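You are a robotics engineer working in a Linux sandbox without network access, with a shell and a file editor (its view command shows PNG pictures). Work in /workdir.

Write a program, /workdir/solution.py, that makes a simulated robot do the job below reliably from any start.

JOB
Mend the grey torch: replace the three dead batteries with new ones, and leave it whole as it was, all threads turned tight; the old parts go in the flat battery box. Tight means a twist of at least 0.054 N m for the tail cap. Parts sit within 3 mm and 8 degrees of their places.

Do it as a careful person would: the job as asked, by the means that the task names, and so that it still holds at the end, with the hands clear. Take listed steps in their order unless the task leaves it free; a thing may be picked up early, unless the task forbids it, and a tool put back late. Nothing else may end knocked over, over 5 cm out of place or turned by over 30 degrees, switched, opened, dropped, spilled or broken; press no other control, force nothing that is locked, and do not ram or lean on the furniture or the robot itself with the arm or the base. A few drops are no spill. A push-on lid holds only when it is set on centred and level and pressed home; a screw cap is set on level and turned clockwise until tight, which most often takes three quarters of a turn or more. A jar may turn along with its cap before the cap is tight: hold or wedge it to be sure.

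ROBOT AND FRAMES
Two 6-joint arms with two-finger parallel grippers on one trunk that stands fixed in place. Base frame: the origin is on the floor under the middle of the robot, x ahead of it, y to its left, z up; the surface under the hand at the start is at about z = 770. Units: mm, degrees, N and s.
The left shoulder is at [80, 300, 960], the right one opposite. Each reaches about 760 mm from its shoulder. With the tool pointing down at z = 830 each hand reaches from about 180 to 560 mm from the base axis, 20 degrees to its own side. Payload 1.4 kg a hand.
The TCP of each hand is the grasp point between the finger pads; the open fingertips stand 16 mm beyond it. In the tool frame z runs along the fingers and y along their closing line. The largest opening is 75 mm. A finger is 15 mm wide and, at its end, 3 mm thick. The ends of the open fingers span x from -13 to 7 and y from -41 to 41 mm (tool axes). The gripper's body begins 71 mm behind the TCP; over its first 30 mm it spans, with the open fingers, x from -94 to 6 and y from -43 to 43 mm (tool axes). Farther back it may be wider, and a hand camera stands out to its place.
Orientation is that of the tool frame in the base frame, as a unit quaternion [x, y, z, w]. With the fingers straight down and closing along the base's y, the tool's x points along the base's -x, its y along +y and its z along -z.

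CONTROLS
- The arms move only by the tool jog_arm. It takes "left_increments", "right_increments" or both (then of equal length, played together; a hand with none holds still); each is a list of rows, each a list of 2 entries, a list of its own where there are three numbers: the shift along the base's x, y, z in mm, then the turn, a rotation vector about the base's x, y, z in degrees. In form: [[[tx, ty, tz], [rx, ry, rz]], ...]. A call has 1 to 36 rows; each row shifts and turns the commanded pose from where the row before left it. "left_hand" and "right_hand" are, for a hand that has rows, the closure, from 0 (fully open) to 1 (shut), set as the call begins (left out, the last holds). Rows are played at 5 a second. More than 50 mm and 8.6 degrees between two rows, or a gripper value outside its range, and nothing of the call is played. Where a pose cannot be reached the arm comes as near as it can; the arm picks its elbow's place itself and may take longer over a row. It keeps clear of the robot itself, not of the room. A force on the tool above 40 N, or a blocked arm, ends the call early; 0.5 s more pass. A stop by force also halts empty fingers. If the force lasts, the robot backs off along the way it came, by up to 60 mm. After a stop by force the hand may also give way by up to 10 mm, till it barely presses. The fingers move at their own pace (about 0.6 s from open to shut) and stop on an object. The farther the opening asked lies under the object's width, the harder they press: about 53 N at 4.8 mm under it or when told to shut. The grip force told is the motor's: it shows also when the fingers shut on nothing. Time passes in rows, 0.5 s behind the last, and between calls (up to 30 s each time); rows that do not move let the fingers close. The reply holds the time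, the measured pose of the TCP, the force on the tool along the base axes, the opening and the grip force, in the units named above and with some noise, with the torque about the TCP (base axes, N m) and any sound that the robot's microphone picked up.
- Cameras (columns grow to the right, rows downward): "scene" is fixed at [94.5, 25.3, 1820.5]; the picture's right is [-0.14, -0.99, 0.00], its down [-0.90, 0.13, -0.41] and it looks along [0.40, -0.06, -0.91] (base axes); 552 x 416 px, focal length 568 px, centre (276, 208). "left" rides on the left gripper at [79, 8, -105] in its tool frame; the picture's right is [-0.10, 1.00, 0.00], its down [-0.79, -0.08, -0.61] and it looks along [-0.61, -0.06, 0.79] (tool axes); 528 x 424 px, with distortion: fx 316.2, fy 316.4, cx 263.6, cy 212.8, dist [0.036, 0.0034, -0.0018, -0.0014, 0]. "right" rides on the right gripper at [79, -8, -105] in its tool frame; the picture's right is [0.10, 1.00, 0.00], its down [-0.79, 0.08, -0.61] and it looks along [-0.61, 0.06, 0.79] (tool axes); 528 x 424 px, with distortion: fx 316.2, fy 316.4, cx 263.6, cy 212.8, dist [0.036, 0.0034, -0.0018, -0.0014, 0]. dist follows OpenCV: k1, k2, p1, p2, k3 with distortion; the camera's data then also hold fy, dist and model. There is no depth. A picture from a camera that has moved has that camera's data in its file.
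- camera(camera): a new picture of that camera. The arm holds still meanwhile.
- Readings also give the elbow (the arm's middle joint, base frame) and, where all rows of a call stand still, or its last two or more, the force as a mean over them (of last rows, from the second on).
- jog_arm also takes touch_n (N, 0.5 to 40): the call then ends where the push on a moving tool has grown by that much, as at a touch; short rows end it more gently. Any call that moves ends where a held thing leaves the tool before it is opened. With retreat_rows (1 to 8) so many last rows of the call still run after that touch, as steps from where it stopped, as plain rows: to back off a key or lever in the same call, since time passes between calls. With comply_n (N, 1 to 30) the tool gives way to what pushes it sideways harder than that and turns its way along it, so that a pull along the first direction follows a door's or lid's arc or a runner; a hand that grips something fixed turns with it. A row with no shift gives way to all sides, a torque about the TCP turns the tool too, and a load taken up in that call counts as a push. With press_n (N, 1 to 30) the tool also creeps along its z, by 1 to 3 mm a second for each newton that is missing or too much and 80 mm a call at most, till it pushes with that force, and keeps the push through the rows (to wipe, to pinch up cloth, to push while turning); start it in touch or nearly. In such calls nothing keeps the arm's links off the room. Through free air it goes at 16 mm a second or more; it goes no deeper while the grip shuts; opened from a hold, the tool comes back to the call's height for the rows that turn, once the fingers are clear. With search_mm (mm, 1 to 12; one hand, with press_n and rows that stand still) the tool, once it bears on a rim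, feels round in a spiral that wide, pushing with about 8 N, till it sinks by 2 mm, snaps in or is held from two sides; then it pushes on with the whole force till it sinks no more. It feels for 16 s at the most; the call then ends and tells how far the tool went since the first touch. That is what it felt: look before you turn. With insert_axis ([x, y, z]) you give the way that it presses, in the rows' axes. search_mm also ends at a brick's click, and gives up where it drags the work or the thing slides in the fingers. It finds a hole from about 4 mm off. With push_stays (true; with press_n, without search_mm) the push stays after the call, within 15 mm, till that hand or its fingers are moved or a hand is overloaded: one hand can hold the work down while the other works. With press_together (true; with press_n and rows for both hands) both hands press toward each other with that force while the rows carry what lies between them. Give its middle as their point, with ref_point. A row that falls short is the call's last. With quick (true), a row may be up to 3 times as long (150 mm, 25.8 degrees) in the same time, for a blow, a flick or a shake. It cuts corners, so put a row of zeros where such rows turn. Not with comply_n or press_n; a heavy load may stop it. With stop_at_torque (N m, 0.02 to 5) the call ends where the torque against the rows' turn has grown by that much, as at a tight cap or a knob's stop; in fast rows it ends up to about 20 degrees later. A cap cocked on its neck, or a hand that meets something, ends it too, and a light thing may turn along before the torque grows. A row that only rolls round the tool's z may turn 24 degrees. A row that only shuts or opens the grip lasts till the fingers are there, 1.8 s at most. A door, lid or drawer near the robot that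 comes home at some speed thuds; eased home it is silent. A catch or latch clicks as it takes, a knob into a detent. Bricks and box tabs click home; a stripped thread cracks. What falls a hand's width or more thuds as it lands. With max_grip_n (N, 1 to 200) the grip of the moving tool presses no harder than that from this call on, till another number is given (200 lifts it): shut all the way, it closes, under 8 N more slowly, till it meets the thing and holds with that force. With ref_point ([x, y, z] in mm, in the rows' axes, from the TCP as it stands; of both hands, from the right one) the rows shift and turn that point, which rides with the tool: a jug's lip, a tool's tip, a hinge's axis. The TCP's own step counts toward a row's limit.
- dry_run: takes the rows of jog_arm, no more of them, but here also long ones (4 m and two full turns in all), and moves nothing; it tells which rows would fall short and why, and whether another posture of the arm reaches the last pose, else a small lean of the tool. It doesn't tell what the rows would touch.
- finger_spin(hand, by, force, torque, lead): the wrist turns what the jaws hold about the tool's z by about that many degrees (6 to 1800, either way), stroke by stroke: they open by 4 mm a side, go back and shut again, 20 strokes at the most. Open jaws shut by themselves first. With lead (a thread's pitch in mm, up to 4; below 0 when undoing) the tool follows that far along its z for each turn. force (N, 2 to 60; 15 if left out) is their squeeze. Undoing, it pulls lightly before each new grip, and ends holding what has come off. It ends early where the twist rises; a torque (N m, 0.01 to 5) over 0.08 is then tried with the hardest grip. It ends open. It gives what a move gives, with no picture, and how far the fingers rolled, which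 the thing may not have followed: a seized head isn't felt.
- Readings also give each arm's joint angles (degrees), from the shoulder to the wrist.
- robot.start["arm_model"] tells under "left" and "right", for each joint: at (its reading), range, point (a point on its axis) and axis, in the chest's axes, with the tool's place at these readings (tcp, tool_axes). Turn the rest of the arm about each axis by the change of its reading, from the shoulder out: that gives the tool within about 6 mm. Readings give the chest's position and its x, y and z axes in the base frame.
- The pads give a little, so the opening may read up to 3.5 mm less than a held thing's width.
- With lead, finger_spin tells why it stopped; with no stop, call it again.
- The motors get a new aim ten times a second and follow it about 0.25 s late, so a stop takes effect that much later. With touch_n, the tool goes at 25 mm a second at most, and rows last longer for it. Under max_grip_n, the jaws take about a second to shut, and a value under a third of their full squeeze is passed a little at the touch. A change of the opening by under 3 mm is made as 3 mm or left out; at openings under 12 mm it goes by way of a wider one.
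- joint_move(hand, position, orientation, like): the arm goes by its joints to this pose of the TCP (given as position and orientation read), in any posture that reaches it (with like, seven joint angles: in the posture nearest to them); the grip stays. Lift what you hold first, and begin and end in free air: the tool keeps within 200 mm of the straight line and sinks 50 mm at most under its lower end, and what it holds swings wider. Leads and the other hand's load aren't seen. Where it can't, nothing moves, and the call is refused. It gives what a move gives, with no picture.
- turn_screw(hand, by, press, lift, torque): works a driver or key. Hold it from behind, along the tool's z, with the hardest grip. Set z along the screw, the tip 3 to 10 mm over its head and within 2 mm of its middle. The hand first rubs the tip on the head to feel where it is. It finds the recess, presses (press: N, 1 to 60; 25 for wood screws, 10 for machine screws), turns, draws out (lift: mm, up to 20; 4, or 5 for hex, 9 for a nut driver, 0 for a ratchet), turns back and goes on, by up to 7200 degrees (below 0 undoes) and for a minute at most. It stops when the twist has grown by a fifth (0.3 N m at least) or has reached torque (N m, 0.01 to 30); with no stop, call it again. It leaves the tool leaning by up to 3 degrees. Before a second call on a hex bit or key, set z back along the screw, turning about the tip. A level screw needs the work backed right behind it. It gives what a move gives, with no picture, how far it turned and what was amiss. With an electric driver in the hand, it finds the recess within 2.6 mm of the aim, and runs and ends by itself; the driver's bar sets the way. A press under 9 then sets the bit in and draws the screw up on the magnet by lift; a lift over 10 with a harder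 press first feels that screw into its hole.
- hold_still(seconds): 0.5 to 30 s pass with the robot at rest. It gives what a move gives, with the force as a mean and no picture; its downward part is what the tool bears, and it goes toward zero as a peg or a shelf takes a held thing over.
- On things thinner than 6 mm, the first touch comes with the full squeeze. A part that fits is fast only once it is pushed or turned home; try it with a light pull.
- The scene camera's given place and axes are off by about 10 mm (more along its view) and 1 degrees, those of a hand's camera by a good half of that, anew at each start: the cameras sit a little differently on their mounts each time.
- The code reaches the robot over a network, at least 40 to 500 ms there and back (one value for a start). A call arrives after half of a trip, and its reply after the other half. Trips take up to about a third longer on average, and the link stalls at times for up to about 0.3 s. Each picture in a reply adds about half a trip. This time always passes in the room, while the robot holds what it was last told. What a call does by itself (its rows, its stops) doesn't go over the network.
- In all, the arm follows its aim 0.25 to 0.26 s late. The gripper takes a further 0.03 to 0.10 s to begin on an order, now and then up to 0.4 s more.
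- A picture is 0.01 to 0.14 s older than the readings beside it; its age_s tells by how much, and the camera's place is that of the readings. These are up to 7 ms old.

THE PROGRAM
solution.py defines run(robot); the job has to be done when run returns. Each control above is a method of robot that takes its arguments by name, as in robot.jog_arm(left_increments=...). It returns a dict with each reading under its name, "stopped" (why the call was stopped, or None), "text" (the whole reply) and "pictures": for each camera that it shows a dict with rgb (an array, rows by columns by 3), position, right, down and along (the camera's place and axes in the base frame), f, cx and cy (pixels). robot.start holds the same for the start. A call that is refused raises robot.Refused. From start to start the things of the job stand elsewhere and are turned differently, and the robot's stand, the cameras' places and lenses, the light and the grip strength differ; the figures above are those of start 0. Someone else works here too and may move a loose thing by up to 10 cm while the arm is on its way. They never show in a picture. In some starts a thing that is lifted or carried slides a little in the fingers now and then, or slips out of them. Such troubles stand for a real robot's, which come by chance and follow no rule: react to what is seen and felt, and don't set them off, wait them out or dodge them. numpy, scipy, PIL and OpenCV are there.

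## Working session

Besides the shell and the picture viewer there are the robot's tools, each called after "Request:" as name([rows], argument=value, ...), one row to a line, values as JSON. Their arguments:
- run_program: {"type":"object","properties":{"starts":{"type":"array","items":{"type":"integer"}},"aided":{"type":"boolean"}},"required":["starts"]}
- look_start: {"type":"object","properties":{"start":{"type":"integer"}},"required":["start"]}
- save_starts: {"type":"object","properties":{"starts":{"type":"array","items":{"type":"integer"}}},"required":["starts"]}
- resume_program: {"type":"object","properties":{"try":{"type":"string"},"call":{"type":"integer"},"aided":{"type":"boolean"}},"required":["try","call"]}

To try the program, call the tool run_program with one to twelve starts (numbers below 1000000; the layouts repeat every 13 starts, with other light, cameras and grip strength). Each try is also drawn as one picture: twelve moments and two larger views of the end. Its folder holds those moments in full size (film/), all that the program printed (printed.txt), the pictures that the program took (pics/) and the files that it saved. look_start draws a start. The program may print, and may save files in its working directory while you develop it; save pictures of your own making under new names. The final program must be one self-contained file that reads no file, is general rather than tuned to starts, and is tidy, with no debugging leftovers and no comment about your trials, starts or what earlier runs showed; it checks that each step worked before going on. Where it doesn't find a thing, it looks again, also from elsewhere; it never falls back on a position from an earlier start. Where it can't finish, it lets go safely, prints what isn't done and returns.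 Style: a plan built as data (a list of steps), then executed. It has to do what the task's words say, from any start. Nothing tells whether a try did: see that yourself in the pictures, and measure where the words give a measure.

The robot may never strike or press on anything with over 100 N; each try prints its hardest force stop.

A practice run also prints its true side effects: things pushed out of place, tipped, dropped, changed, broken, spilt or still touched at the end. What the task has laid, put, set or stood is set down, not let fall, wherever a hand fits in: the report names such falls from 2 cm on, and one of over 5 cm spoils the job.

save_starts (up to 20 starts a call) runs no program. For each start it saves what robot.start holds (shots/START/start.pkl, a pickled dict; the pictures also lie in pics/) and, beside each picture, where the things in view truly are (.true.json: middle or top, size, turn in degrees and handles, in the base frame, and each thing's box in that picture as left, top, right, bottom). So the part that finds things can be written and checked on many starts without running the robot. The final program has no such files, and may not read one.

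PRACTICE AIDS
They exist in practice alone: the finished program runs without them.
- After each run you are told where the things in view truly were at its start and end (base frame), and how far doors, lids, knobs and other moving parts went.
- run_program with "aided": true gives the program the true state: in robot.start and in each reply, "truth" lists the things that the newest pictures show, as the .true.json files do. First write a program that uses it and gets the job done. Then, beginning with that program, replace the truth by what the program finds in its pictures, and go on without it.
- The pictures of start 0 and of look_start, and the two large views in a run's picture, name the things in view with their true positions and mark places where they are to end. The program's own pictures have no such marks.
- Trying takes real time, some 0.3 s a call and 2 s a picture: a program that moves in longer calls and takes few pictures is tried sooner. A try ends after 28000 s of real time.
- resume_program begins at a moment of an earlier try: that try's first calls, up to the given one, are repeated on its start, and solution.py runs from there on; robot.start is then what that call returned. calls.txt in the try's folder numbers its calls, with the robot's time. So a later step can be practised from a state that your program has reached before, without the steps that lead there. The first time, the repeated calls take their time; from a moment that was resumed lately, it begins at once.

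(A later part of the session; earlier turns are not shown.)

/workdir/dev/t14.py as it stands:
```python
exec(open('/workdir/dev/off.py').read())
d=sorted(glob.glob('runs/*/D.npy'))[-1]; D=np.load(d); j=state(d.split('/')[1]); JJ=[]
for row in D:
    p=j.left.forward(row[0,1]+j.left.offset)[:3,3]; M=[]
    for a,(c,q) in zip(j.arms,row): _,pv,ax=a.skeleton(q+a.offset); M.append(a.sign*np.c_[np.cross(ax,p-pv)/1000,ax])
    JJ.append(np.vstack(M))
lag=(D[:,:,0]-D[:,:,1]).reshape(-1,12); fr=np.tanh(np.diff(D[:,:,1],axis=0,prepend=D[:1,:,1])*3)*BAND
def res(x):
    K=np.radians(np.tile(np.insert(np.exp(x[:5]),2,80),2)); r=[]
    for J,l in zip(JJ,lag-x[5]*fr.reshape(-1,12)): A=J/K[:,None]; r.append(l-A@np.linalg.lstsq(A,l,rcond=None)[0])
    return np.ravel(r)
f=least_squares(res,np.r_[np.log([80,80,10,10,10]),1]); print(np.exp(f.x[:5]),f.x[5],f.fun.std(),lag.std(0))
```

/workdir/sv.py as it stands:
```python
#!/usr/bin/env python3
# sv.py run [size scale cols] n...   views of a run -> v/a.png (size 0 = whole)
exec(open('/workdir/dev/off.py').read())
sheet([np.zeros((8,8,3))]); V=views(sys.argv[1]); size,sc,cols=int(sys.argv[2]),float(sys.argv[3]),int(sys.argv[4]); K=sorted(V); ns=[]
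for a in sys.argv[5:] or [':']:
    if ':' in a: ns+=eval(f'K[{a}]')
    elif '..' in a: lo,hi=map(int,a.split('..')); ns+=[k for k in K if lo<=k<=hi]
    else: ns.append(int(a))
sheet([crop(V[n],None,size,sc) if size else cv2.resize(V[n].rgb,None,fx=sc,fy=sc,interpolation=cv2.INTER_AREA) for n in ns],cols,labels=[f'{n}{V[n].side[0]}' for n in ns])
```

Request:
resume_program(try="021_start1", call=265, aided=true)

```text
start 1: the program ran to its end; ended at 443 s after 66 calls; force stops 0; side effects: torch/cap on the floor; torch carrier is still touched; tc dead is still touched; tc dead is still touched; picture: runs/022_start1/film.png
truly, at the start (base frame, mm): torch middle [342.0, 147.0, 822.0], turned -41.0 degrees; new white battery middle [408.0, 299.0, 798.0], turned 150.0 degrees; new white battery middle [409.0, 254.0, 798.0], turned 150.0 degrees; new white battery middle [410.0, 209.0, 798.0], turned 150.0 degrees; tail cap middle [342.0, 147.0, 867.0], turned -41.0 degrees; lower case middle [415.0, -355.0, 796.0], turned -90.0 degrees; battery stand middle [427.0, 254.0, 781.0], turned -89.0 degrees; assembly board middle [355.0, -355.0, 779.0], turned -90.0 degrees; dynamo middle [415.0, -220.0, 791.0], turned -90.0 degrees; upper case middle [305.0, -355.0, 792.0], turned -90.0 degrees; middle gear middle [310.0, -220.0, 786.0], turned -90.0 degrees; untested alkaline battery middle [539.0, -317.0, 779.0], turned 157.0 degrees; test battery box middle [542.0, -330.0, 791.0], turned -95.0 degrees; small gear middle [415.0, -155.0, 788.0], turned -90.0 degrees; untested alkaline battery middle [550.0, -295.0, 779.0], turned -3.0 degrees; untested alkaline battery middle [542.0, -356.0, 779.0], turned 17.0 degrees
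truly, at the end (base frame, mm): battery carrier middle [292.0, -49.0, 903.0], turned -62.0 degrees; torch middle [428.0, -27.0, 786.0], turned -69.0 degrees; new white battery middle [408.0, 299.0, 798.0], turned 150.0 degrees; new white battery middle [409.0, 254.0, 798.0], turned 150.0 degrees; new white battery middle [410.0, 209.0, 798.0], turned 150.0 degrees; dead battery middle [296.0, -53.0, 905.0], turned 28.0 degrees; dead battery middle [287.0, -45.0, 907.0], turned -152.0 degrees; grey torch carrier second contact spring middle [308.0, -33.0, 908.0], slid to 1.2 (shut 0.0, open 3.0); grey torch carrier first contact spring middle [275.0, -65.0, 906.0], slid to 1.4 (shut 0.0, open 3.0); storage cell middle [325.0, -103.0, 789.0], turned -90.0 degrees; drive gear middle [310.0, -155.0, 792.0], turned -90.0 degrees; storage cell middle [405.0, -103.0, 789.0], turned -90.0 degrees; small gear middle [415.0, -155.0, 788.0], turned -90.0 degrees; middle gear middle [310.0, -220.0, 786.0], turned -90.0 degrees; grey torch zoom head middle [462.0, -14.0, 786.0], slid to 0.3 (shut 0.0, open 14.0); dynamo middle [415.0, -220.0, 791.0], turned -90.0 degrees
truly, parts that move: grey torch carrier first contact spring slides from 0 (shut) to 3 (open) mm: 1.1 at the start, 1.1 to 1.5 on the way, 1.4 at the end; grey torch carrier second contact spring slides from 0 (shut) to 3 (open) mm: 1.1 at the start, 1.1 to 1.2 on the way, 1.2 at the end; grey torch zoom head slides from 0 (shut) to 14 (open) mm: 0.3 at the start, 0.3 to 0.3 on the way, 0.3 at the end
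19.6
[ 1.32 -1.39  6.73] [289.5  -47.37 902.96] [-0.4  3.3 -7.7] [ 3.2 -0.4  4.8] 19.6 52.6
[ 1.12 -5.73  3.87] [289.48 -47.46 902.99] [-1.3  5.5 -3.6] [ 2.6 -4.4  2.9] 19.6 52.6
[ 5.19  3.77 -2.8 ] [289.5  -45.38 900.01] [-3.1 -2.   1.6] [ 7.7  3.7 -4.5] 19.6 52.6
[-6.28 -3.09  0.2 ] [286.17 -48.61 902.21] [ 7.2  3.3 -1.4] [-5.2 -2.1 -0.7] 19.6 52.6
[-6.15 -0.58 -3.29] [285.32 -48.16 901.16] [4.8 0.9 2.4] [-2.7 -0.3 -4.2] 19.6 52.6
[-5.31 -3.95 -2.29] [285.89 -48.61 901.83] [3.8 4.5 1. ] [-2.6 -3.7 -4.5] 19.6 52.6
== mark 331 t=443 end
```

```bash
cd /workdir && python3 dev/t14.py; ./sv.py last 160 2.2 5 1:
```

```text
[100.22  76.73   9.77   9.92   9.36] -0.3241732228441193 0.13509296101111556 [1.05 0.96 1.3  5.18 4.21 0.95 0.68 0.65 1.04 3.09 3.43 1.01]
```

View /workdir/v/a.png

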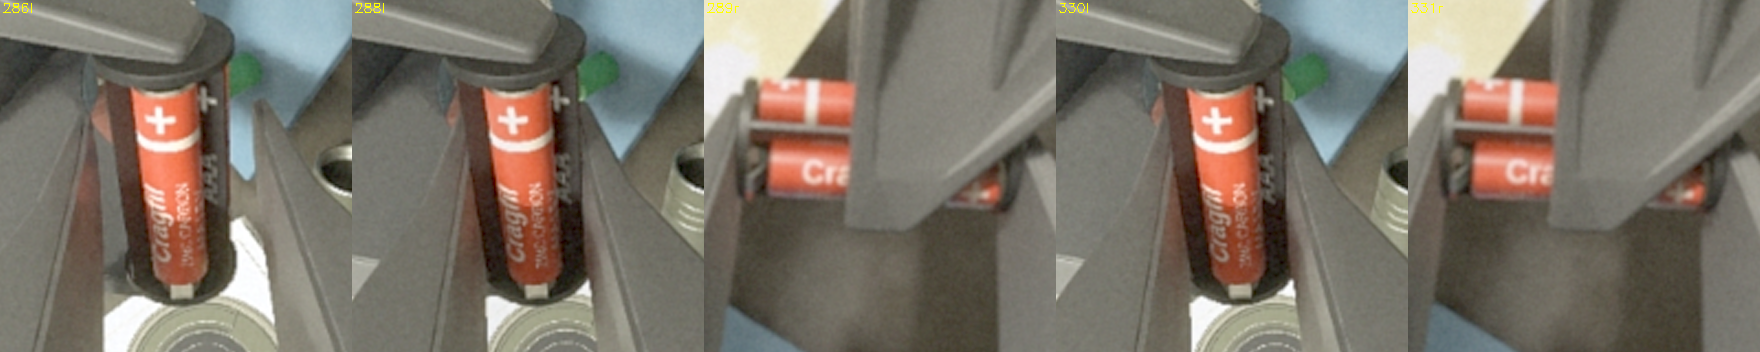

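```bash
cd /workdir && ls && ls src dev runs | head -120 && cat src/10_geometry.py src/20_arm.py
```

```text
__pycache__
dev
mk.py
mk.sh
mont.py
pics
runs
shots
solution.py
src
start0
sv.py
v
dev:
a10.py
a5.py
a8.py
a9.py
e1.py
e10.py
e11.py
e12.py
e13.py
e2.py
e3.py
e4.py
e5.py
e6.py
e7.py
e8.py
e9.py
harness.py
kin.py
lin.pkl
off.py
recal.py
sfm.py
t1.py
t10.py
t11.py
t12.py
t13.py
t14.py
t2.py
t3.py
t4.py
t5.py
t6.py
t7.py
t8.py
t9.py
xlib.py

runs:
002_start11
003_start1
004_start1
005_start1
006_start1
007_start1
008_start1
009_start1
010_start1
011_start1
012_start1
012_start11
012_start3
013_start1
013_start11
013_start3
013_start8
014_start0
014_start1
014_start10
014_start11
014_start2
014_start3
014_start4
014_start5
014_start6
014_start7
014_start8
014_start9
015_start1
016_start1
017_start1
018_start1
019_start1
020_start1
021_start1
022_start1

src:
10_geometry.py
20_arm.py
30_view.py
40_calibrate.py
45_shapes.py
60_robot.py
"""Replace the three cells of the grey torch.

Units are mm, degrees and N. A pose is a 4 x 4 matrix in the base frame unless it is
said otherwise. The job is the list of steps made by make_plan(), near the end.
"""
import itertools

import cv2
import numpy as np
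import scipy.sparse as sparse
from scipy.ndimage import gaussian_filter1d
from scipy.optimize import least_squares, minimize
from scipy.spatial.transform import Rotation

TABLE_Z = 770.0
EX, EY, EZ = np.eye(3)


class Trouble(Exception):
    """A step did not work out."""


# ---------------------------------------------------------------- geometry

def norm(v):
    return np.linalg.norm(v, axis=-1)


def unit(v):
    v = np.asarray(v, float)
    return v / (norm(v)[..., None] + 1e-12)


def turn(vector):
    """Rotation matrix of a rotation vector."""
    return cv2.Rodrigues(np.radians(np.asarray(vector, float)))[0]


def angle(a, b):
    return np.degrees(np.arccos(np.clip(unit(a) @ unit(b), -1, 1)))


def heading(azimuth, elevation=0.0):
    az, el = np.radians([azimuth, elevation])
    return np.array([np.cos(az) * np.cos(el), np.sin(az) * np.cos(el), np.sin(el)])


def azimuth(v):
    return np.degrees(np.arctan2(v[1], v[0]))


def wrap(degrees, period=360):
    return (degrees + period / 2) % period - period / 2


def pose(place=(0, 0, 0), axes=np.eye(3)):
    result = np.eye(4)
    result[:3, :3], result[:3, 3] = axes, place
    return result


def frame(place, z, x):
    """Pose with the given z axis, and its x axis as near to x as may be."""
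    z = unit(z)
    y = unit(np.cross(z, x))
    return pose(place, np.c_[np.cross(y, z), y, z])


def spin(vector):
    return pose(axes=turn(vector))


def inv(a):
    return pose(-a[:3, :3].T @ a[:3, 3], a[:3, :3].T)


def carry(a, points):
    """Points given in the frame a, expressed in the frame that a is given in."""
    return np.asarray(points, float) @ a[:3, :3].T + a[:3, 3]


def gap(a, b):
    """Shift and rotation vector that lead from pose b to pose a."""
    rotation = Rotation.from_matrix(a[:3, :3] @ b[:3, :3].T)
    return np.r_[a[:3, 3] - b[:3, 3], rotation.as_rotvec(degrees=True)]


def moved(a, step):
    """Pose a after a shift, or a shift and a rotation vector."""
    step = np.r_[step, 0, 0, 0]
    return pose(a[:3, 3] + step[:3], turn(step[3:6]) @ a[:3, :3])


def grid(*ranges):
    return np.array(list(itertools.product(*ranges)), float)


# ---------------------------------------------------------------- the arms

JOINTS = [0, 1, 3, 4, 5, 6]                                # the third entry is no real joint
BAND = np.array([0.2, 0.65, 0.8, 0.7, 0.55, 0.5])           # lead that overcomes friction
WRIST = np.array([0, 0, 0, 1, 1, 1])
SUBSETS = grid(*[(0, 1)] * 6)[1:]
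BACKLASH = np.array([0.165, 0.05, 0.02, 0.02, 0.06, 0.05])
FLEX = np.array([0, 0.043, 0.033, 0.29, 0.89, 0])          # degrees per N m of weight
STIFFNESS = np.radians([80, 80, 80, 10, 10, 10])           # N m per degree
TIP = 16.0                                                 # from the TCP to the fingertips
STILL = [[0.0, 0.0, 0.0], [0.0, 0.0, 0.0]]


class Arm:
    """Kinematics, calibration and friction-aware motion of one arm."""

    def __init__(self, call, start, side):
        self.call, self.side, self.other = call, side, None
        self.sign = 1 if side == "left" else -1
        model, chest = start["arm_model"][side], np.array(start["chest position"])
        self.zero = np.array(model["at"])[JOINTS]
        self.limits = np.array(model["range"])[JOINTS].T
        self.pivots = np.array(model["point"])[JOINTS] + chest
        self.axes = unit(np.array(model["axis"])[JOINTS])
        self.tool = frame(model["tcp"] + chest, model["tool_axes"][2], model["tool_axes"][0])
        self.base = np.eye(4)              # from the readings' frame to the true one
        self.offset = np.zeros(6)          # true joint angles less the read ones
        self.band = BAND
        self.bias = np.zeros(6)            # the middle of that band
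        self.lash = np.zeros(6)            # the side on which the gears bear, -1 to 1
        self.q = np.array(start[side + "_joint angles"])[JOINTS]
        self.read(start)
        self.command = self.first_q = self.q
        self.read_mount = inv(self.forward(self.q)) @ camera_pose(start["pictures"][side])
        self.mount = self.read_mount

    # -- kinematics

    def links(self, q):
        total, result = self.base, []
        for axis, pivot, change in zip(self.axes, self.pivots, q - self.zero):
            rotation = turn(axis * change)
            total = total @ pose(pivot - rotation @ pivot, rotation)
            result.append(total)
        return np.array(result)

    def forward(self, q):
        return self.links(q)[-1] @ self.tool

    def skeleton(self, q):
        """The tool's pose, and each joint's pivot and axis."""
        links = self.links(q)
        pivots = np.einsum("nij,nj->ni", links[:, :3, :3], self.pivots) + links[:, :3, 3]
        return links[-1] @ self.tool, pivots, np.einsum("nij,nj->ni", links[:, :3, :3], self.axes)

    def jacobian(self, q):
        tool, pivots, axes = self.skeleton(q)
        return tool, np.vstack([np.radians(np.cross(axes, tool[:3, 3] - pivots)).T, axes.T])

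    def weight(self, q):
        """Rough torque of the arm's own weight on each joint."""
        tool, pivots, axes = self.skeleton(q)
        centres = np.vstack([(pivots[:-1] + pivots[1:]) / 2, carry(tool, [-44, 0, -100])])
        loads = -np.array([0, 15, 10, 4.4, 3.9, 6.9])[:, None] * EZ / 1000
        return np.array([np.cross(centres[j:] - pivots[j], loads[j:]).sum(0) @ axes[j]
                         for j in range(6)])

    def adjust(self, offset, seat):
        """Take joint offsets and the base's misplacement. The readings are zeroed on the
        TCP in the first pose, so there the wrist's offsets only turn the tool."""
        self.offset, self.base = offset.copy(), np.eye(4)
        wrist = gap(self.forward(self.first_q), self.forward(self.first_q + offset * WRIST))
        foot = pose(self.pivots[0])
        self.base = moved(moved(foot, wrist[:3]), seat) @ inv(foot)

    def error(self, q, lash):
        return self.offset + FLEX * self.weight(q) - BACKLASH * lash

    @property
    def at(self):
        """The true pose of the tool."""
        return self.forward(self.true_q)

    @property
    def true_q(self):
        return self.q + self.error(self.q, self.lash)

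    def inverse(self, goal, seed, margin=0.0):
        """Joint angles near seed that give the pose, or None."""
        q, scale = np.array(seed, float), np.array([1, 1, 1, 3, 3, 3.0])
        for _ in range(30):
            tool, jacobian = self.jacobian(q)
            miss, jacobian = gap(goal, tool) * scale, jacobian * scale[:, None]
            if norm(miss) < 0.02:
                return q if self.margin(q) >= margin else None
            step = np.linalg.solve(jacobian.T @ jacobian + 0.01 * np.eye(6), jacobian.T @ miss)
            q = np.clip(q + step * min(1, 25 / np.abs(step).max()),
                        self.limits[0] - 10, self.limits[1] + 10)
        return None

    def margin(self, q):
        """How far the nearest joint is from its end."""
        return min((q - self.limits[0]).min(), (self.limits[1] - q).min())

    def solve(self, goal, seed=None):
        q = self.inverse(goal, self.true_q if seed is None else seed, -5)
        if q is None:
            raise Trouble(f"the {self.side} hand cannot reach {goal[:3, 3].round()}")
        return q

    # -- readings and motion

    def read(self, reply):
        """Take in a reply; the finer position reading sharpens the joint angles."""
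        q = np.array(reply[self.side + "_joint angles"])[JOINTS]
        tool, jacobian = self.jacobian(q)
        shift, miss = jacobian[:3], carry(self.base, reply[self.side + "_position"]) - tool[:3, 3]
        q = q + shift.T @ np.linalg.solve(shift @ shift.T + 4 * np.eye(3), miss)
        self.lash = np.clip(self.lash + (q - self.q) / np.maximum(BACKLASH, 0.1), -1, 1)
        self.q = q
        self.width = reply[self.side + "_grip_width"]
        self.force = np.array(reply[self.side + "_wrist_force"])
        self.moment = np.array(reply[self.side + "_moment"])

    def rows(self, commands):
        """The rows that lead through joint commands."""
        rows, last = [], self.forward(self.command)
        for command in commands:
            self.command = np.clip(command, self.limits[0] + 1, self.limits[1] - 1)
            tool = self.forward(self.command)
            step, last = gap(tool, last), tool
            parts = int(max(norm(step[:3]) / 45, norm(step[3:]) / 8.4)) + 1
            rows += [(step.reshape(2, 3) @ self.base[:3, :3] / parts).tolist()] * parts
        return rows

    def play(self, commands, rest=1, others=(), **options):
        """Run through joint commands; others are commands for the other arm meanwhile."""
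        rows = {self: self.rows(commands)}
        if len(others):
            rows[self.other] = self.other.rows(others)
        count = max(map(len, rows.values())) + rest
        for first in range(0, count, 36):
            for arm in rows:
                padded = rows[arm] + [STILL] * (count - len(rows[arm]))
                options[arm.side + "_increments"] = padded[first:first + 36]
            reply = self.call("jog_arm", **options)
            if reply["stopped"] or "out of reach" in reply["text"]:
                for arm in rows:
                    arm.command = arm.q
                raise Trouble(reply["stopped"] or f"the {self.side} hand fell short")

    def strain(self, force, moment=(0, 0, 0), point=None):
        """The lead of the joints' commands with which the tool exerts a force at a point."""
        tool, jacobian = self.jacobian(self.true_q)
        if point is not None:
            moment = moment + np.cross(point - tool[:3, 3], force) / 1000
        return jacobian.T @ np.r_[np.degrees(force) / 1000, moment] / STIFFNESS

    def leading(self, path):
        """Commands for a run through true joint angles: each joint is led by its friction."""
        commands, last, lean = [], self.true_q, np.zeros(6)
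        shift = self.q - last + self.bias
        for q in path:
            lean = np.clip(lean + 4 * (q - last) / self.band, -1, 1)
            commands.append(q + shift + self.band * lean)
            last = q
        return commands

    def follow(self, path, rest=1):
        self.play(self.leading(path), rest)

    def learn(self, before):
        """Correct the friction band from how the joints have come to rest in free air."""
        lag, motion = self.command - self.q - self.bias, self.q - before
        slid = np.abs(motion) > 0.12
        way = np.sign(np.where(slid, motion, lag))
        surprise = (lag - way * self.band) * (slid | (np.abs(lag) > self.band))
        self.bias = np.clip(self.bias + 0.45 * surprise, -1.5, 1.5)
        self.band = np.clip(self.band + 0.08 * way * surprise, 0.6 * BAND, 1.6 * BAND)

    def line(self, goal, pace=25.0, start=None):
        """True joint angles along the straight way to a pose, pace mm apart."""
        q = self.true_q if start is None else start
        origin = self.forward(q)
        step = gap(goal, origin)
        count = int(max(norm(step[:3]) / pace, norm(step[3:]) / min(7.5, pace))) + 1
        path = []
        for share in np.arange(1, count + 1) / count:
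            q = self.solve(moved(origin, step * share), q)
            path.append(q)
        return path

    def swing(self, goal_q, start=None):
        """True joint angles along the straight way in joint space."""
        q = self.true_q if start is None else start
        count = int(norm((goal_q - q) * [1.3, 1.3, 1.3, 1, 1, 1]) / 7) + 1
        return list(np.linspace(q, goal_q, count + 1)[1:])

    def settle(self, goal, within=0.6, tries=14):
        """Creep up on a pose. Joints land a little at random, so few are moved at a time."""
        slack = max(1.0, within)
        scale = np.repeat([1 / within, 1 / slack], 3)
        for _ in range(tries):
            tool, jacobian = self.jacobian(self.true_q)
            miss, jacobian = gap(goal, tool) * scale, jacobian * scale[:, None]
            if norm(miss[:3]) < 1 and norm(miss[3:]) < 1:
                return
            used = jacobian * SUBSETS[:, None]
            steps = np.linalg.solve(used.transpose(0, 2, 1) @ used + 0.02 / slack ** 2 * np.eye(6),
                                    (miss @ used)[..., None])[..., 0] * SUBSETS
            scatter = 0.12 ** 2 * (used ** 2).sum((1, 2))
            step = steps[(norm(miss - steps @ jacobian.T) ** 2 + scatter).argmin()]
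            before = self.q
            self.play([self.q + self.bias + step + np.sign(step) * (self.band - 0.08)])
            self.learn(before)

    def go(self, goal, within=None, pace=25.0):
        self.follow(self.line(goal, pace), rest=2 if within else 0)
        if within:
            self.settle(goal, within)

    def jaws(self, width, force=200):
        """Open the fingers to a width, or shut them with a force. Returns the opening."""
        self.play([], 2, max_grip_n=force, **{self.side + "_hand": 1 - width / 75})
        return self.width

    def look(self):
        picture = self.call("camera", camera=self.side)["pictures"][self.side]
        return View(picture, self)
```

```bash
cd /workdir && cat src/30_view.py src/45_shapes.py src/60_robot.py dev/harness.py mk.py
```

```text
# ---------------------------------------------------------------- pictures

# Outline of one finger in the tool frame, at no opening, as its own camera sees it.
FINGER = np.array([[-38.8, 1.48, -21.3], [-18.4, 0.1, 1.4], [-5.7, 0.16, 15.9], [4.6, 0.16, 15.7],
                   [5.3, 2.67, 16.2], [5.5, 7.54, -11.8], [5.7, 20.63, -43.5]])


def camera_pose(picture):
    return frame(picture["position"], picture["along"], picture["right"])


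def sample(image, pixels):
    """Interpolated values of an image at pixels [..., (column, row)]."""
    flat = np.asarray(pixels, np.float32).reshape(-1, 2)
    padded = np.resize(flat, (len(flat) // 1024 + 1, 1024, 2))
    values = cv2.remap(image, padded, None, cv2.INTER_LINEAR, borderMode=cv2.BORDER_REPLICATE)
    return values.reshape(-1, *image.shape[2:])[:len(flat)].reshape(
        pixels.shape[:-1] + image.shape[2:])


class View:
    """A picture of a hand camera, with the true place from which it was taken."""

    def __init__(self, picture, arm):
        self.rgb, self.side, self.width = picture["rgb"], arm.side, arm.width
        self.focal = np.array([picture["f"], picture.get("fy", picture["f"])])
        self.centre = np.array([picture["cx"], picture["cy"]])
        self.lens = np.array(picture.get("dist", np.zeros(5)), float)
        self.q = arm.inverse(arm.base @ camera_pose(picture) @ inv(arm.read_mount), arm.q, -10)
        self.lash = arm.lash
        self.hands = [(each.at, each.width) for each in (arm, arm.other)]
        self.tone = np.log(cv2.GaussianBlur(self.rgb.astype(np.float32), (0, 0), 0.7) + 8)
        self.locate(arm)

    def locate(self, arm):
        self.tool = arm.forward(self.q + arm.error(self.q, self.lash))
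        self.camera = self.tool @ arm.mount
        self.free = np.ones(self.rgb.shape[:2], np.uint8)     # 0 where the hand itself is seen
        finger = np.vstack([FINGER, [[6, 29, -62], [6, 29, -72], [-55, 2, -40]]])
        parts = [(finger + EY * self.width / 2) * [1, side, 1] for side in (-1, 1)]
        parts.append(np.array([[6, -70, -59], [6, 70, -59], [6, 70, -85], [6, -70, -85]]))
        for part in parts:
            cv2.fillPoly(self.free, [self.project(carry(self.tool, part)).round().astype(int)], 0)
        self.free = cv2.erode(self.free, np.ones((5, 5)), borderValue=0)

    def project(self, points, camera=None):
        local = carry(inv(self.camera if camera is None else camera), points)
        flat = np.clip(local[..., :2] / np.maximum(local[..., 2:], 1), -3, 3)
        x, y = flat[..., 0], flat[..., 1]
        k1, k2, p1, p2, k3 = self.lens
        r2 = x * x + y * y
        gain = 1 + r2 * (k1 + r2 * (k2 + r2 * k3)) + 2 * (p1 * y + p2 * x)
        return np.stack([x * gain + p2 * r2, y * gain + p1 * r2], -1) * self.focal + self.centre

    def flatten(self, pixels):
        """Pixels as points of the undistorted image plane."""
        flat = (np.asarray(pixels, float) - self.centre) / self.focal
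        return cv2.undistortPoints(flat.reshape(-1, 1, 2), np.eye(3), self.lens).reshape(flat.shape)

    def rays(self, pixels):
        return unit(np.insert(self.flatten(pixels), 2, 1, -1) @ self.camera[:3, :3].T)

    def on_level(self, pixels, height):
        rays, eye = self.rays(pixels), self.camera[:3, 3]
        return eye + rays * (height - eye[2]) / np.minimum(rays[..., 2:], -1e-3)


# ---------------------------------------------------------------- shapes in pictures

def in_hand(points, width):
    """Which points of the tool frame lie within the fingers or the gripper's body."""
    x, y, z = np.moveaxis(points, -1, 0)
    out = np.abs(y) - width / 2
    finger = ((z < TIP + 0.7) & (z > -71) & (x < 6.5) & (x > -75) & (x + 7 > 0.88 * (z - TIP))
              & (out > 0) & (out < np.maximum(6.3 - 0.175 * z, 3.5 - 0.41 * z)))
    return finger | ((np.abs(z + 85) < 22) & (np.abs(x + 44) < 50) & (np.abs(y) < 45))


class Shape:
    """A thing made of rods along its z axis: (x, y, radius, lower end, upper end, paint)."""

    def __init__(self, *rods, fins=()):
        self.rods, self.fins = rods, fins

    def holds(self, points):
        inside = np.zeros(points.shape[:-1], bool)
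        for x, y, radius, low, high, _ in self.rods:
            inside |= ((norm(points[..., :2] - (x, y)) < radius - 0.2)
                       & (points[..., 2] > low + 0.1) & (points[..., 2] < high - 0.1))
        for fin in self.fins:
            local = points @ turn(EZ * fin) - FIN[0] / 2 * EX
            inside |= (np.abs(local) < FIN / 2 - 0.05).all(-1)
        return inside

    def edges(self, eye):
        """Short pieces of the outline as seen from eye: points, outward ways and paint."""
        def pieces(points, outward, paint):
            outward = np.broadcast_to(outward, points.shape)
            return [(p, o.mean(0), paint)
                    for p, o in zip(points.reshape(-1, 6, 3), outward.reshape(-1, 6, 3))]

        def along(low, high):
            return np.linspace(low + 0.5, high - 0.5, 6 * round((high - low) / 7))[:, None] * EZ

        result = []
        for x, y, radius, low, high, paint in self.rods:
            middle = np.array([x, y, 0])
            facing = azimuth(eye - middle)
            half = np.degrees(np.arccos(min(1, radius / norm((eye - middle)[:2]))))
            for way in heading(facing - half), heading(facing + half):
                result += pieces(middle + radius * way + along(low, high), way, paint)
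            arc = np.linspace(-60, 60, 18) if paint else np.arange(0, 360, 5)
            ways = np.array([heading(facing + step) for step in arc])
            for end, way in (low, -EZ), (high, EZ):
                result += pieces(middle + radius * ways + end * EZ, way, paint)
        for fin, side in itertools.product(self.fins, (-1, 1)):
            way = side * heading(fin + 90)
            result += pieces(FIN[0] * heading(fin) + FIN[1] / 2 * way + along(-22, 22), way, None)
        return result


class Outline:
    """A shape's visible edges in one view, and how the picture looks across each of them."""

    def __init__(self, shape, where, view, reach):
        eye = carry(inv(where), view.camera[:3, 3])
        points, outward, paints = map(np.array, zip(*shape.edges(eye)))
        ends = points[:, [0, 2, 5], None]
        sight = ends + unit(eye - ends) * np.r_[0.6:25:0.6, 25:100:2][:, None]
        hidden = shape.holds(sight)
        for tool, width in view.hands:
            hidden |= in_hand(carry(inv(tool) @ where, sight), width)
        pixels = view.project(carry(where, points))
        seen = ~hidden.any((1, 2)) & (sample(view.free, pixels) > 0).all(1)
        self.view, self.points, pixels, self.reach = view, points[seen], pixels[seen], reach
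        self.middles = self.points.mean(1)
        self.pixels = view.project(carry(where, self.middles))
        normals = unit(pixels[:, -1] - pixels[:, 0])[:, ::-1] * [1, -1]
        beyond = view.project(carry(where, self.middles + outward[seen])) - self.pixels
        self.normals = normals * np.where((beyond * normals).sum(1) < 0, -1, 1)[:, None]
        steps = np.arange(-4 * reach - 4, 4 * reach + 5) / 4
        across = pixels[:, :, None] + steps[:, None] * self.normals[:, None, None]
        tones = sample(view.tone, across).mean(1)
        drop = tones[:, :-8] - tones[:, 8:]
        contrast = norm(drop) / 0.2
        for paint, weights in PAINTS.items():
            contrast = np.where((paints[seen] == paint)[:, None], np.maximum(drop @ weights, 0),
                                contrast)
        self.scores = np.log1p(contrast)

    def score(self, poses, blur):
        """For each pose, how much of an edge lies under the outline."""
        places = np.einsum("nij,mj->nmi", poses[:, :3, :3], self.middles) + poses[:, None, :3, 3]
        shifts = ((self.view.project(places) - self.pixels) * self.normals).sum(2)
        scores = gaussian_filter1d(self.scores, 4 * blur)
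        scores[:, [0, -1]] = np.median(scores, 1, keepdims=True)
        rows = np.broadcast_to(np.arange(len(scores)), shifts.shape)
        return sample(scores.astype(np.float32),
                      np.stack([4 * (shifts + self.reach), rows], -1)).sum(1)


def fit_shape(shape, guess, spread, views):
    """The pose near guess at which the shape's outline suits the views best.

    spread tells how far off the guess may be, along and about its own axes. Returns the
    pose and the mean strength of the edges there."""
    def poses(steps):
        result = np.tile(np.eye(4), (len(steps), 1, 1))
        result[:, :3, 3] = steps[:, :3] * spread[:3]
        result[:, :3, :3] = Rotation.from_rotvec(steps[:, 3:] * spread[3:], True).as_matrix()
        return guess @ result

    spread, random = np.array(spread, float), np.random.default_rng(0)
    mean, scatter = np.zeros(6), np.eye(6)
    for blur in (2, 1.2, 0.7, 0.4):
        outlines = [Outline(shape, poses(mean[None])[0], view, 40 if blur > 1 else 12)
                    for view in views]
        outlines = [outline for outline in outlines if len(outline.points)]
        if not outlines:
            return guess, 0.0
        for _ in range(3):
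            steps = random.multivariate_normal(mean, scatter + 5e-4 * blur * np.eye(6), 700)
            scores = sum(outline.score(poses(steps), blur) for outline in outlines)
            best = np.argsort(0.25 * norm(steps) ** 2 - scores)[:50]
            mean, scatter = steps[best].mean(0), 1.5 * np.cov(steps[best].T)
    return poses(mean[None])[0], scores[best].mean() / sum(len(o.points) for o in outlines)


PAINTS = {"red": np.array([6.0, -3, -3]), "white": np.array([2.0, 0, 6])}
FIN = np.array([11.5, 1.0, 49])
SLOTS = (0, 120, 240)
SEAT = 6.6


def carrier_shape(paints):
    discs = [(0, 0, 12, -26.2, -24.2, None), (0, 0, 12, 24.2, 26.2, None)]
    cells = [(*SEAT * heading(slot)[:2], 5.2, -21.5, 21.5, paint)
             for slot, paint in zip(SLOTS, paints) if paint]
    return Shape(*discs, *cells, fins=np.add(SLOTS, 60))


# ---------------------------------------------------------------- the robot as a whole

HOME = np.array([-4.0, 3, 108, 69, 90, -4])
# Joint angles, the same for either arm, from which the camera sees the middle of the table.
SURVEY = [[55, 5, 80, 75, 105, -5], [0, 10, 110, 55, 45, -95], [5, -20, 85, 65, 80, -60],
          [50, 15, 100, 40, 115, -95], [45, 0, 145, -25, 105, -105], [50, -5, 130, 10, 125, 15],
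          [55, 15, 100, 35, 125, 45], [50, 5, 105, 35, 115, 70], [60, 10, 90, 60, 130, 35],
          [55, 15, 90, 60, 125, 70], [40, 25, 70, 75, 100, 75], [0, 15, 75, 80, 50, 50],
          [5, 5, 135, -20, 45, 70], [0, 20, 80, 75, 55, 15]]


class Body:
    """Both arms, and the link to the robot."""

    def __init__(self, robot):
        self.robot = robot
        self.arms = [Arm(self.call, robot.start, side) for side in ("left", "right")]
        self.left, self.right = self.arms
        self.left.other, self.right.other = self.right, self.left
        self.survey = []

    def call(self, name, **options):
        reply = getattr(self.robot, name)(**options)
        if "left_position" in reply:
            for arm in self.arms:
                arm.read(reply)
        return reply

    def calibrate(self):
        """Find how the cameras sit on the hands and by how much the joints read wrong."""
        self.survey = []
        for arm in self.arms:
            arm.go(arm.forward(HOME))
            arm.go(frame([400, 320 * arm.sign, 1060], heading(0, -12), -EZ))
            views = []
            for width in (25, 75):
                arm.jaws(width)
                views.append(arm.look())
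            arm.mount, misfit = fit_mount(arm, views)
            print(arm.side, "mount", gap(arm.mount, arm.read_mount), misfit)  #D
            arm.follow(arm.swing(HOME), 0)
            for q in SURVEY:
                arm.follow(arm.swing(q), 4)
                self.survey.append(arm.look())
            arm.follow(arm.swing(HOME))
        misfit, self.spots = fit_offsets(self.arms, self.survey)
        print("offsets", self.left.offset, self.right.offset, misfit)  #D


# ---- development harness
import pickle,time,os,traceback
np.set_printoptions(precision=2,suppress=True,linewidth=200)
class Tap:
    def __init__(s,robot,n=0): s.rb=robot; s.start=robot.start; s.n=n; s.log=[]; s.things=robot.start.get('truth',[]); s.truth={t['name']:t for t in s.things}; s.t=0
    def __getattr__(s,name):
        def f(**kw):
            r=getattr(s.rb,name)(**kw); s.n+=1; s.t=r.get('time',s.t)
            if r.get('truth'): s.things=r['truth']; s.truth.update({t['name']:t for t in s.things})
            extra=[l for l in r['text'].split('\n') if not l.startswith(('time','left_','right_','chest','taken','left joints allow','right joints allow'))]
            if r['stopped'] or extra: print('  !',s.n,name,r['stopped'],[e[:150] for e in extra])
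            s.log.append((s.n,name,kw,{k:v for k,v in r.items() if k not in('pictures','truth')})); return r
        return f
    def tr(s,*names):
        for t in s.things:
            if t['name'] in names: print('    T',t['name'],t.get('centre',t.get('top')),'yaw',t.get('yaw'),'tilt',t.get('tilt'),t.get('foot_top_z',''),t.get('now',''))
def _vget(v): return {k:x for k,x in v.__dict__.items() if k not in('colour','tone','grey','free')}|{'_free':np.packbits(v.free>0)}
def _vset(v,d):
    if isinstance(d.get('hands'),dict): d['hands']=list(d['hands'].values())
    v.__dict__.update(d); v.tone=np.log(cv2.GaussianBlur(v.rgb.astype(np.float32),(0,0),.7)+8); v.free=np.unpackbits(v.__dict__.pop('_free')).reshape(v.rgb.shape[:2])
View.__getstate__,View.__setstate__=_vget,_vset
import types,copyreg
class Pk(pickle.Pickler):
    def persistent_id(s,o):
        if isinstance(o,Tap): return 'TAP'
        if isinstance(o,(type,types.FunctionType)) and globals().get(o.__name__) is o and o.__module__==Tap.__module__: return o.__name__
class Up(pickle.Unpickler):
    def persistent_load(s,p): return globals().get(p)
def dump(o,f):
    with open(f,'wb') as h: Pk(h).dump(o)
def load(f): return Up(open(f,'rb')).load()
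VIEWS={}; _look=Arm.look
def look(a,*p,**k):
    v=_look(a,*p,**k); v.n=TAP.n; v.truth=TAP.things; v.tag='/'.join(f.name for f in traceback.extract_stack()[-5:-1]); VIEWS[v.n]=v; return v
Arm.look=look
def mark(tag=''):
    sv=JOB.survey; dump(JOB,f'state_{TAP.n}.pkl'); print(f'== mark {TAP.n} t={TAP.t:.0f} {tag}')
def dev(robot,main,resume):
    global TAP,JOB
    TAP=Tap(robot,resume[1] if resume else 0)
    if resume:
        JOB=load(f'/workdir/runs/{resume[0]}/state_{resume[1]}.pkl'); C=globals().get('Job',Body); fresh=C.__new__(C); JOB.__class__=C
        class R0: start=pickle.load(open('/workdir/shots/1/start.pkl','rb'))
        fresh.__init__(R0)
        for o,f in zip([JOB]+JOB.arms,[fresh]+fresh.arms):
            if o.__dict__.pop('lean',None) is not None: o.band=BAND
            for k,x in f.__dict__.items(): o.__dict__.setdefault(k,x)
        JOB.left.other,JOB.right.other=JOB.right,JOB.left
    else: JOB=globals().get('Job',Body)(TAP)
    try: main(JOB)
    except Exception: print(traceback.format_exc()[-900:])
    finally: mark('end'); dump(VIEWS,'views.pkl'); dump(TAP.log,'log.pkl')
def show(a,tag=''): print(tag,'#',TAP.n,a.side,a.at[:3,3],'q',a.q.round(1),'F',a.force,'M',a.moment,'w',a.width)
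def ik(a,G):
    S=[a.inverse(G,np.array([35,20,100,p,y,r],float),0) for p,y in((40,90),(0,40),(-40,60)) for r in(-80,0,80)]; return max([s for s in S if s is not None],key=a.margin)
def back(G,d): return G@pose([0,0,-d])
#!/usr/bin/env python3
# mk.py [dev/eN.py [try call]] ; no args = final
import sys,glob,re
s=''.join(open(f).read() for f in sorted(glob.glob('/workdir/src/*.py')))
if len(sys.argv)==1: s=''.join(l for l in s.splitlines(True) if not l.rstrip().endswith('#D')).rstrip()+'\n'
else:
    r=(sys.argv[2],int(sys.argv[3])) if len(sys.argv)>2 else None
    s+=open('/workdir/dev/harness.py').read()+open(sys.argv[1]).read()+f'\ndef run(robot): dev(robot,main,{r})\n'
compile(s,'solution.py','exec'); open('/workdir/solution.py','w').write(s)
```

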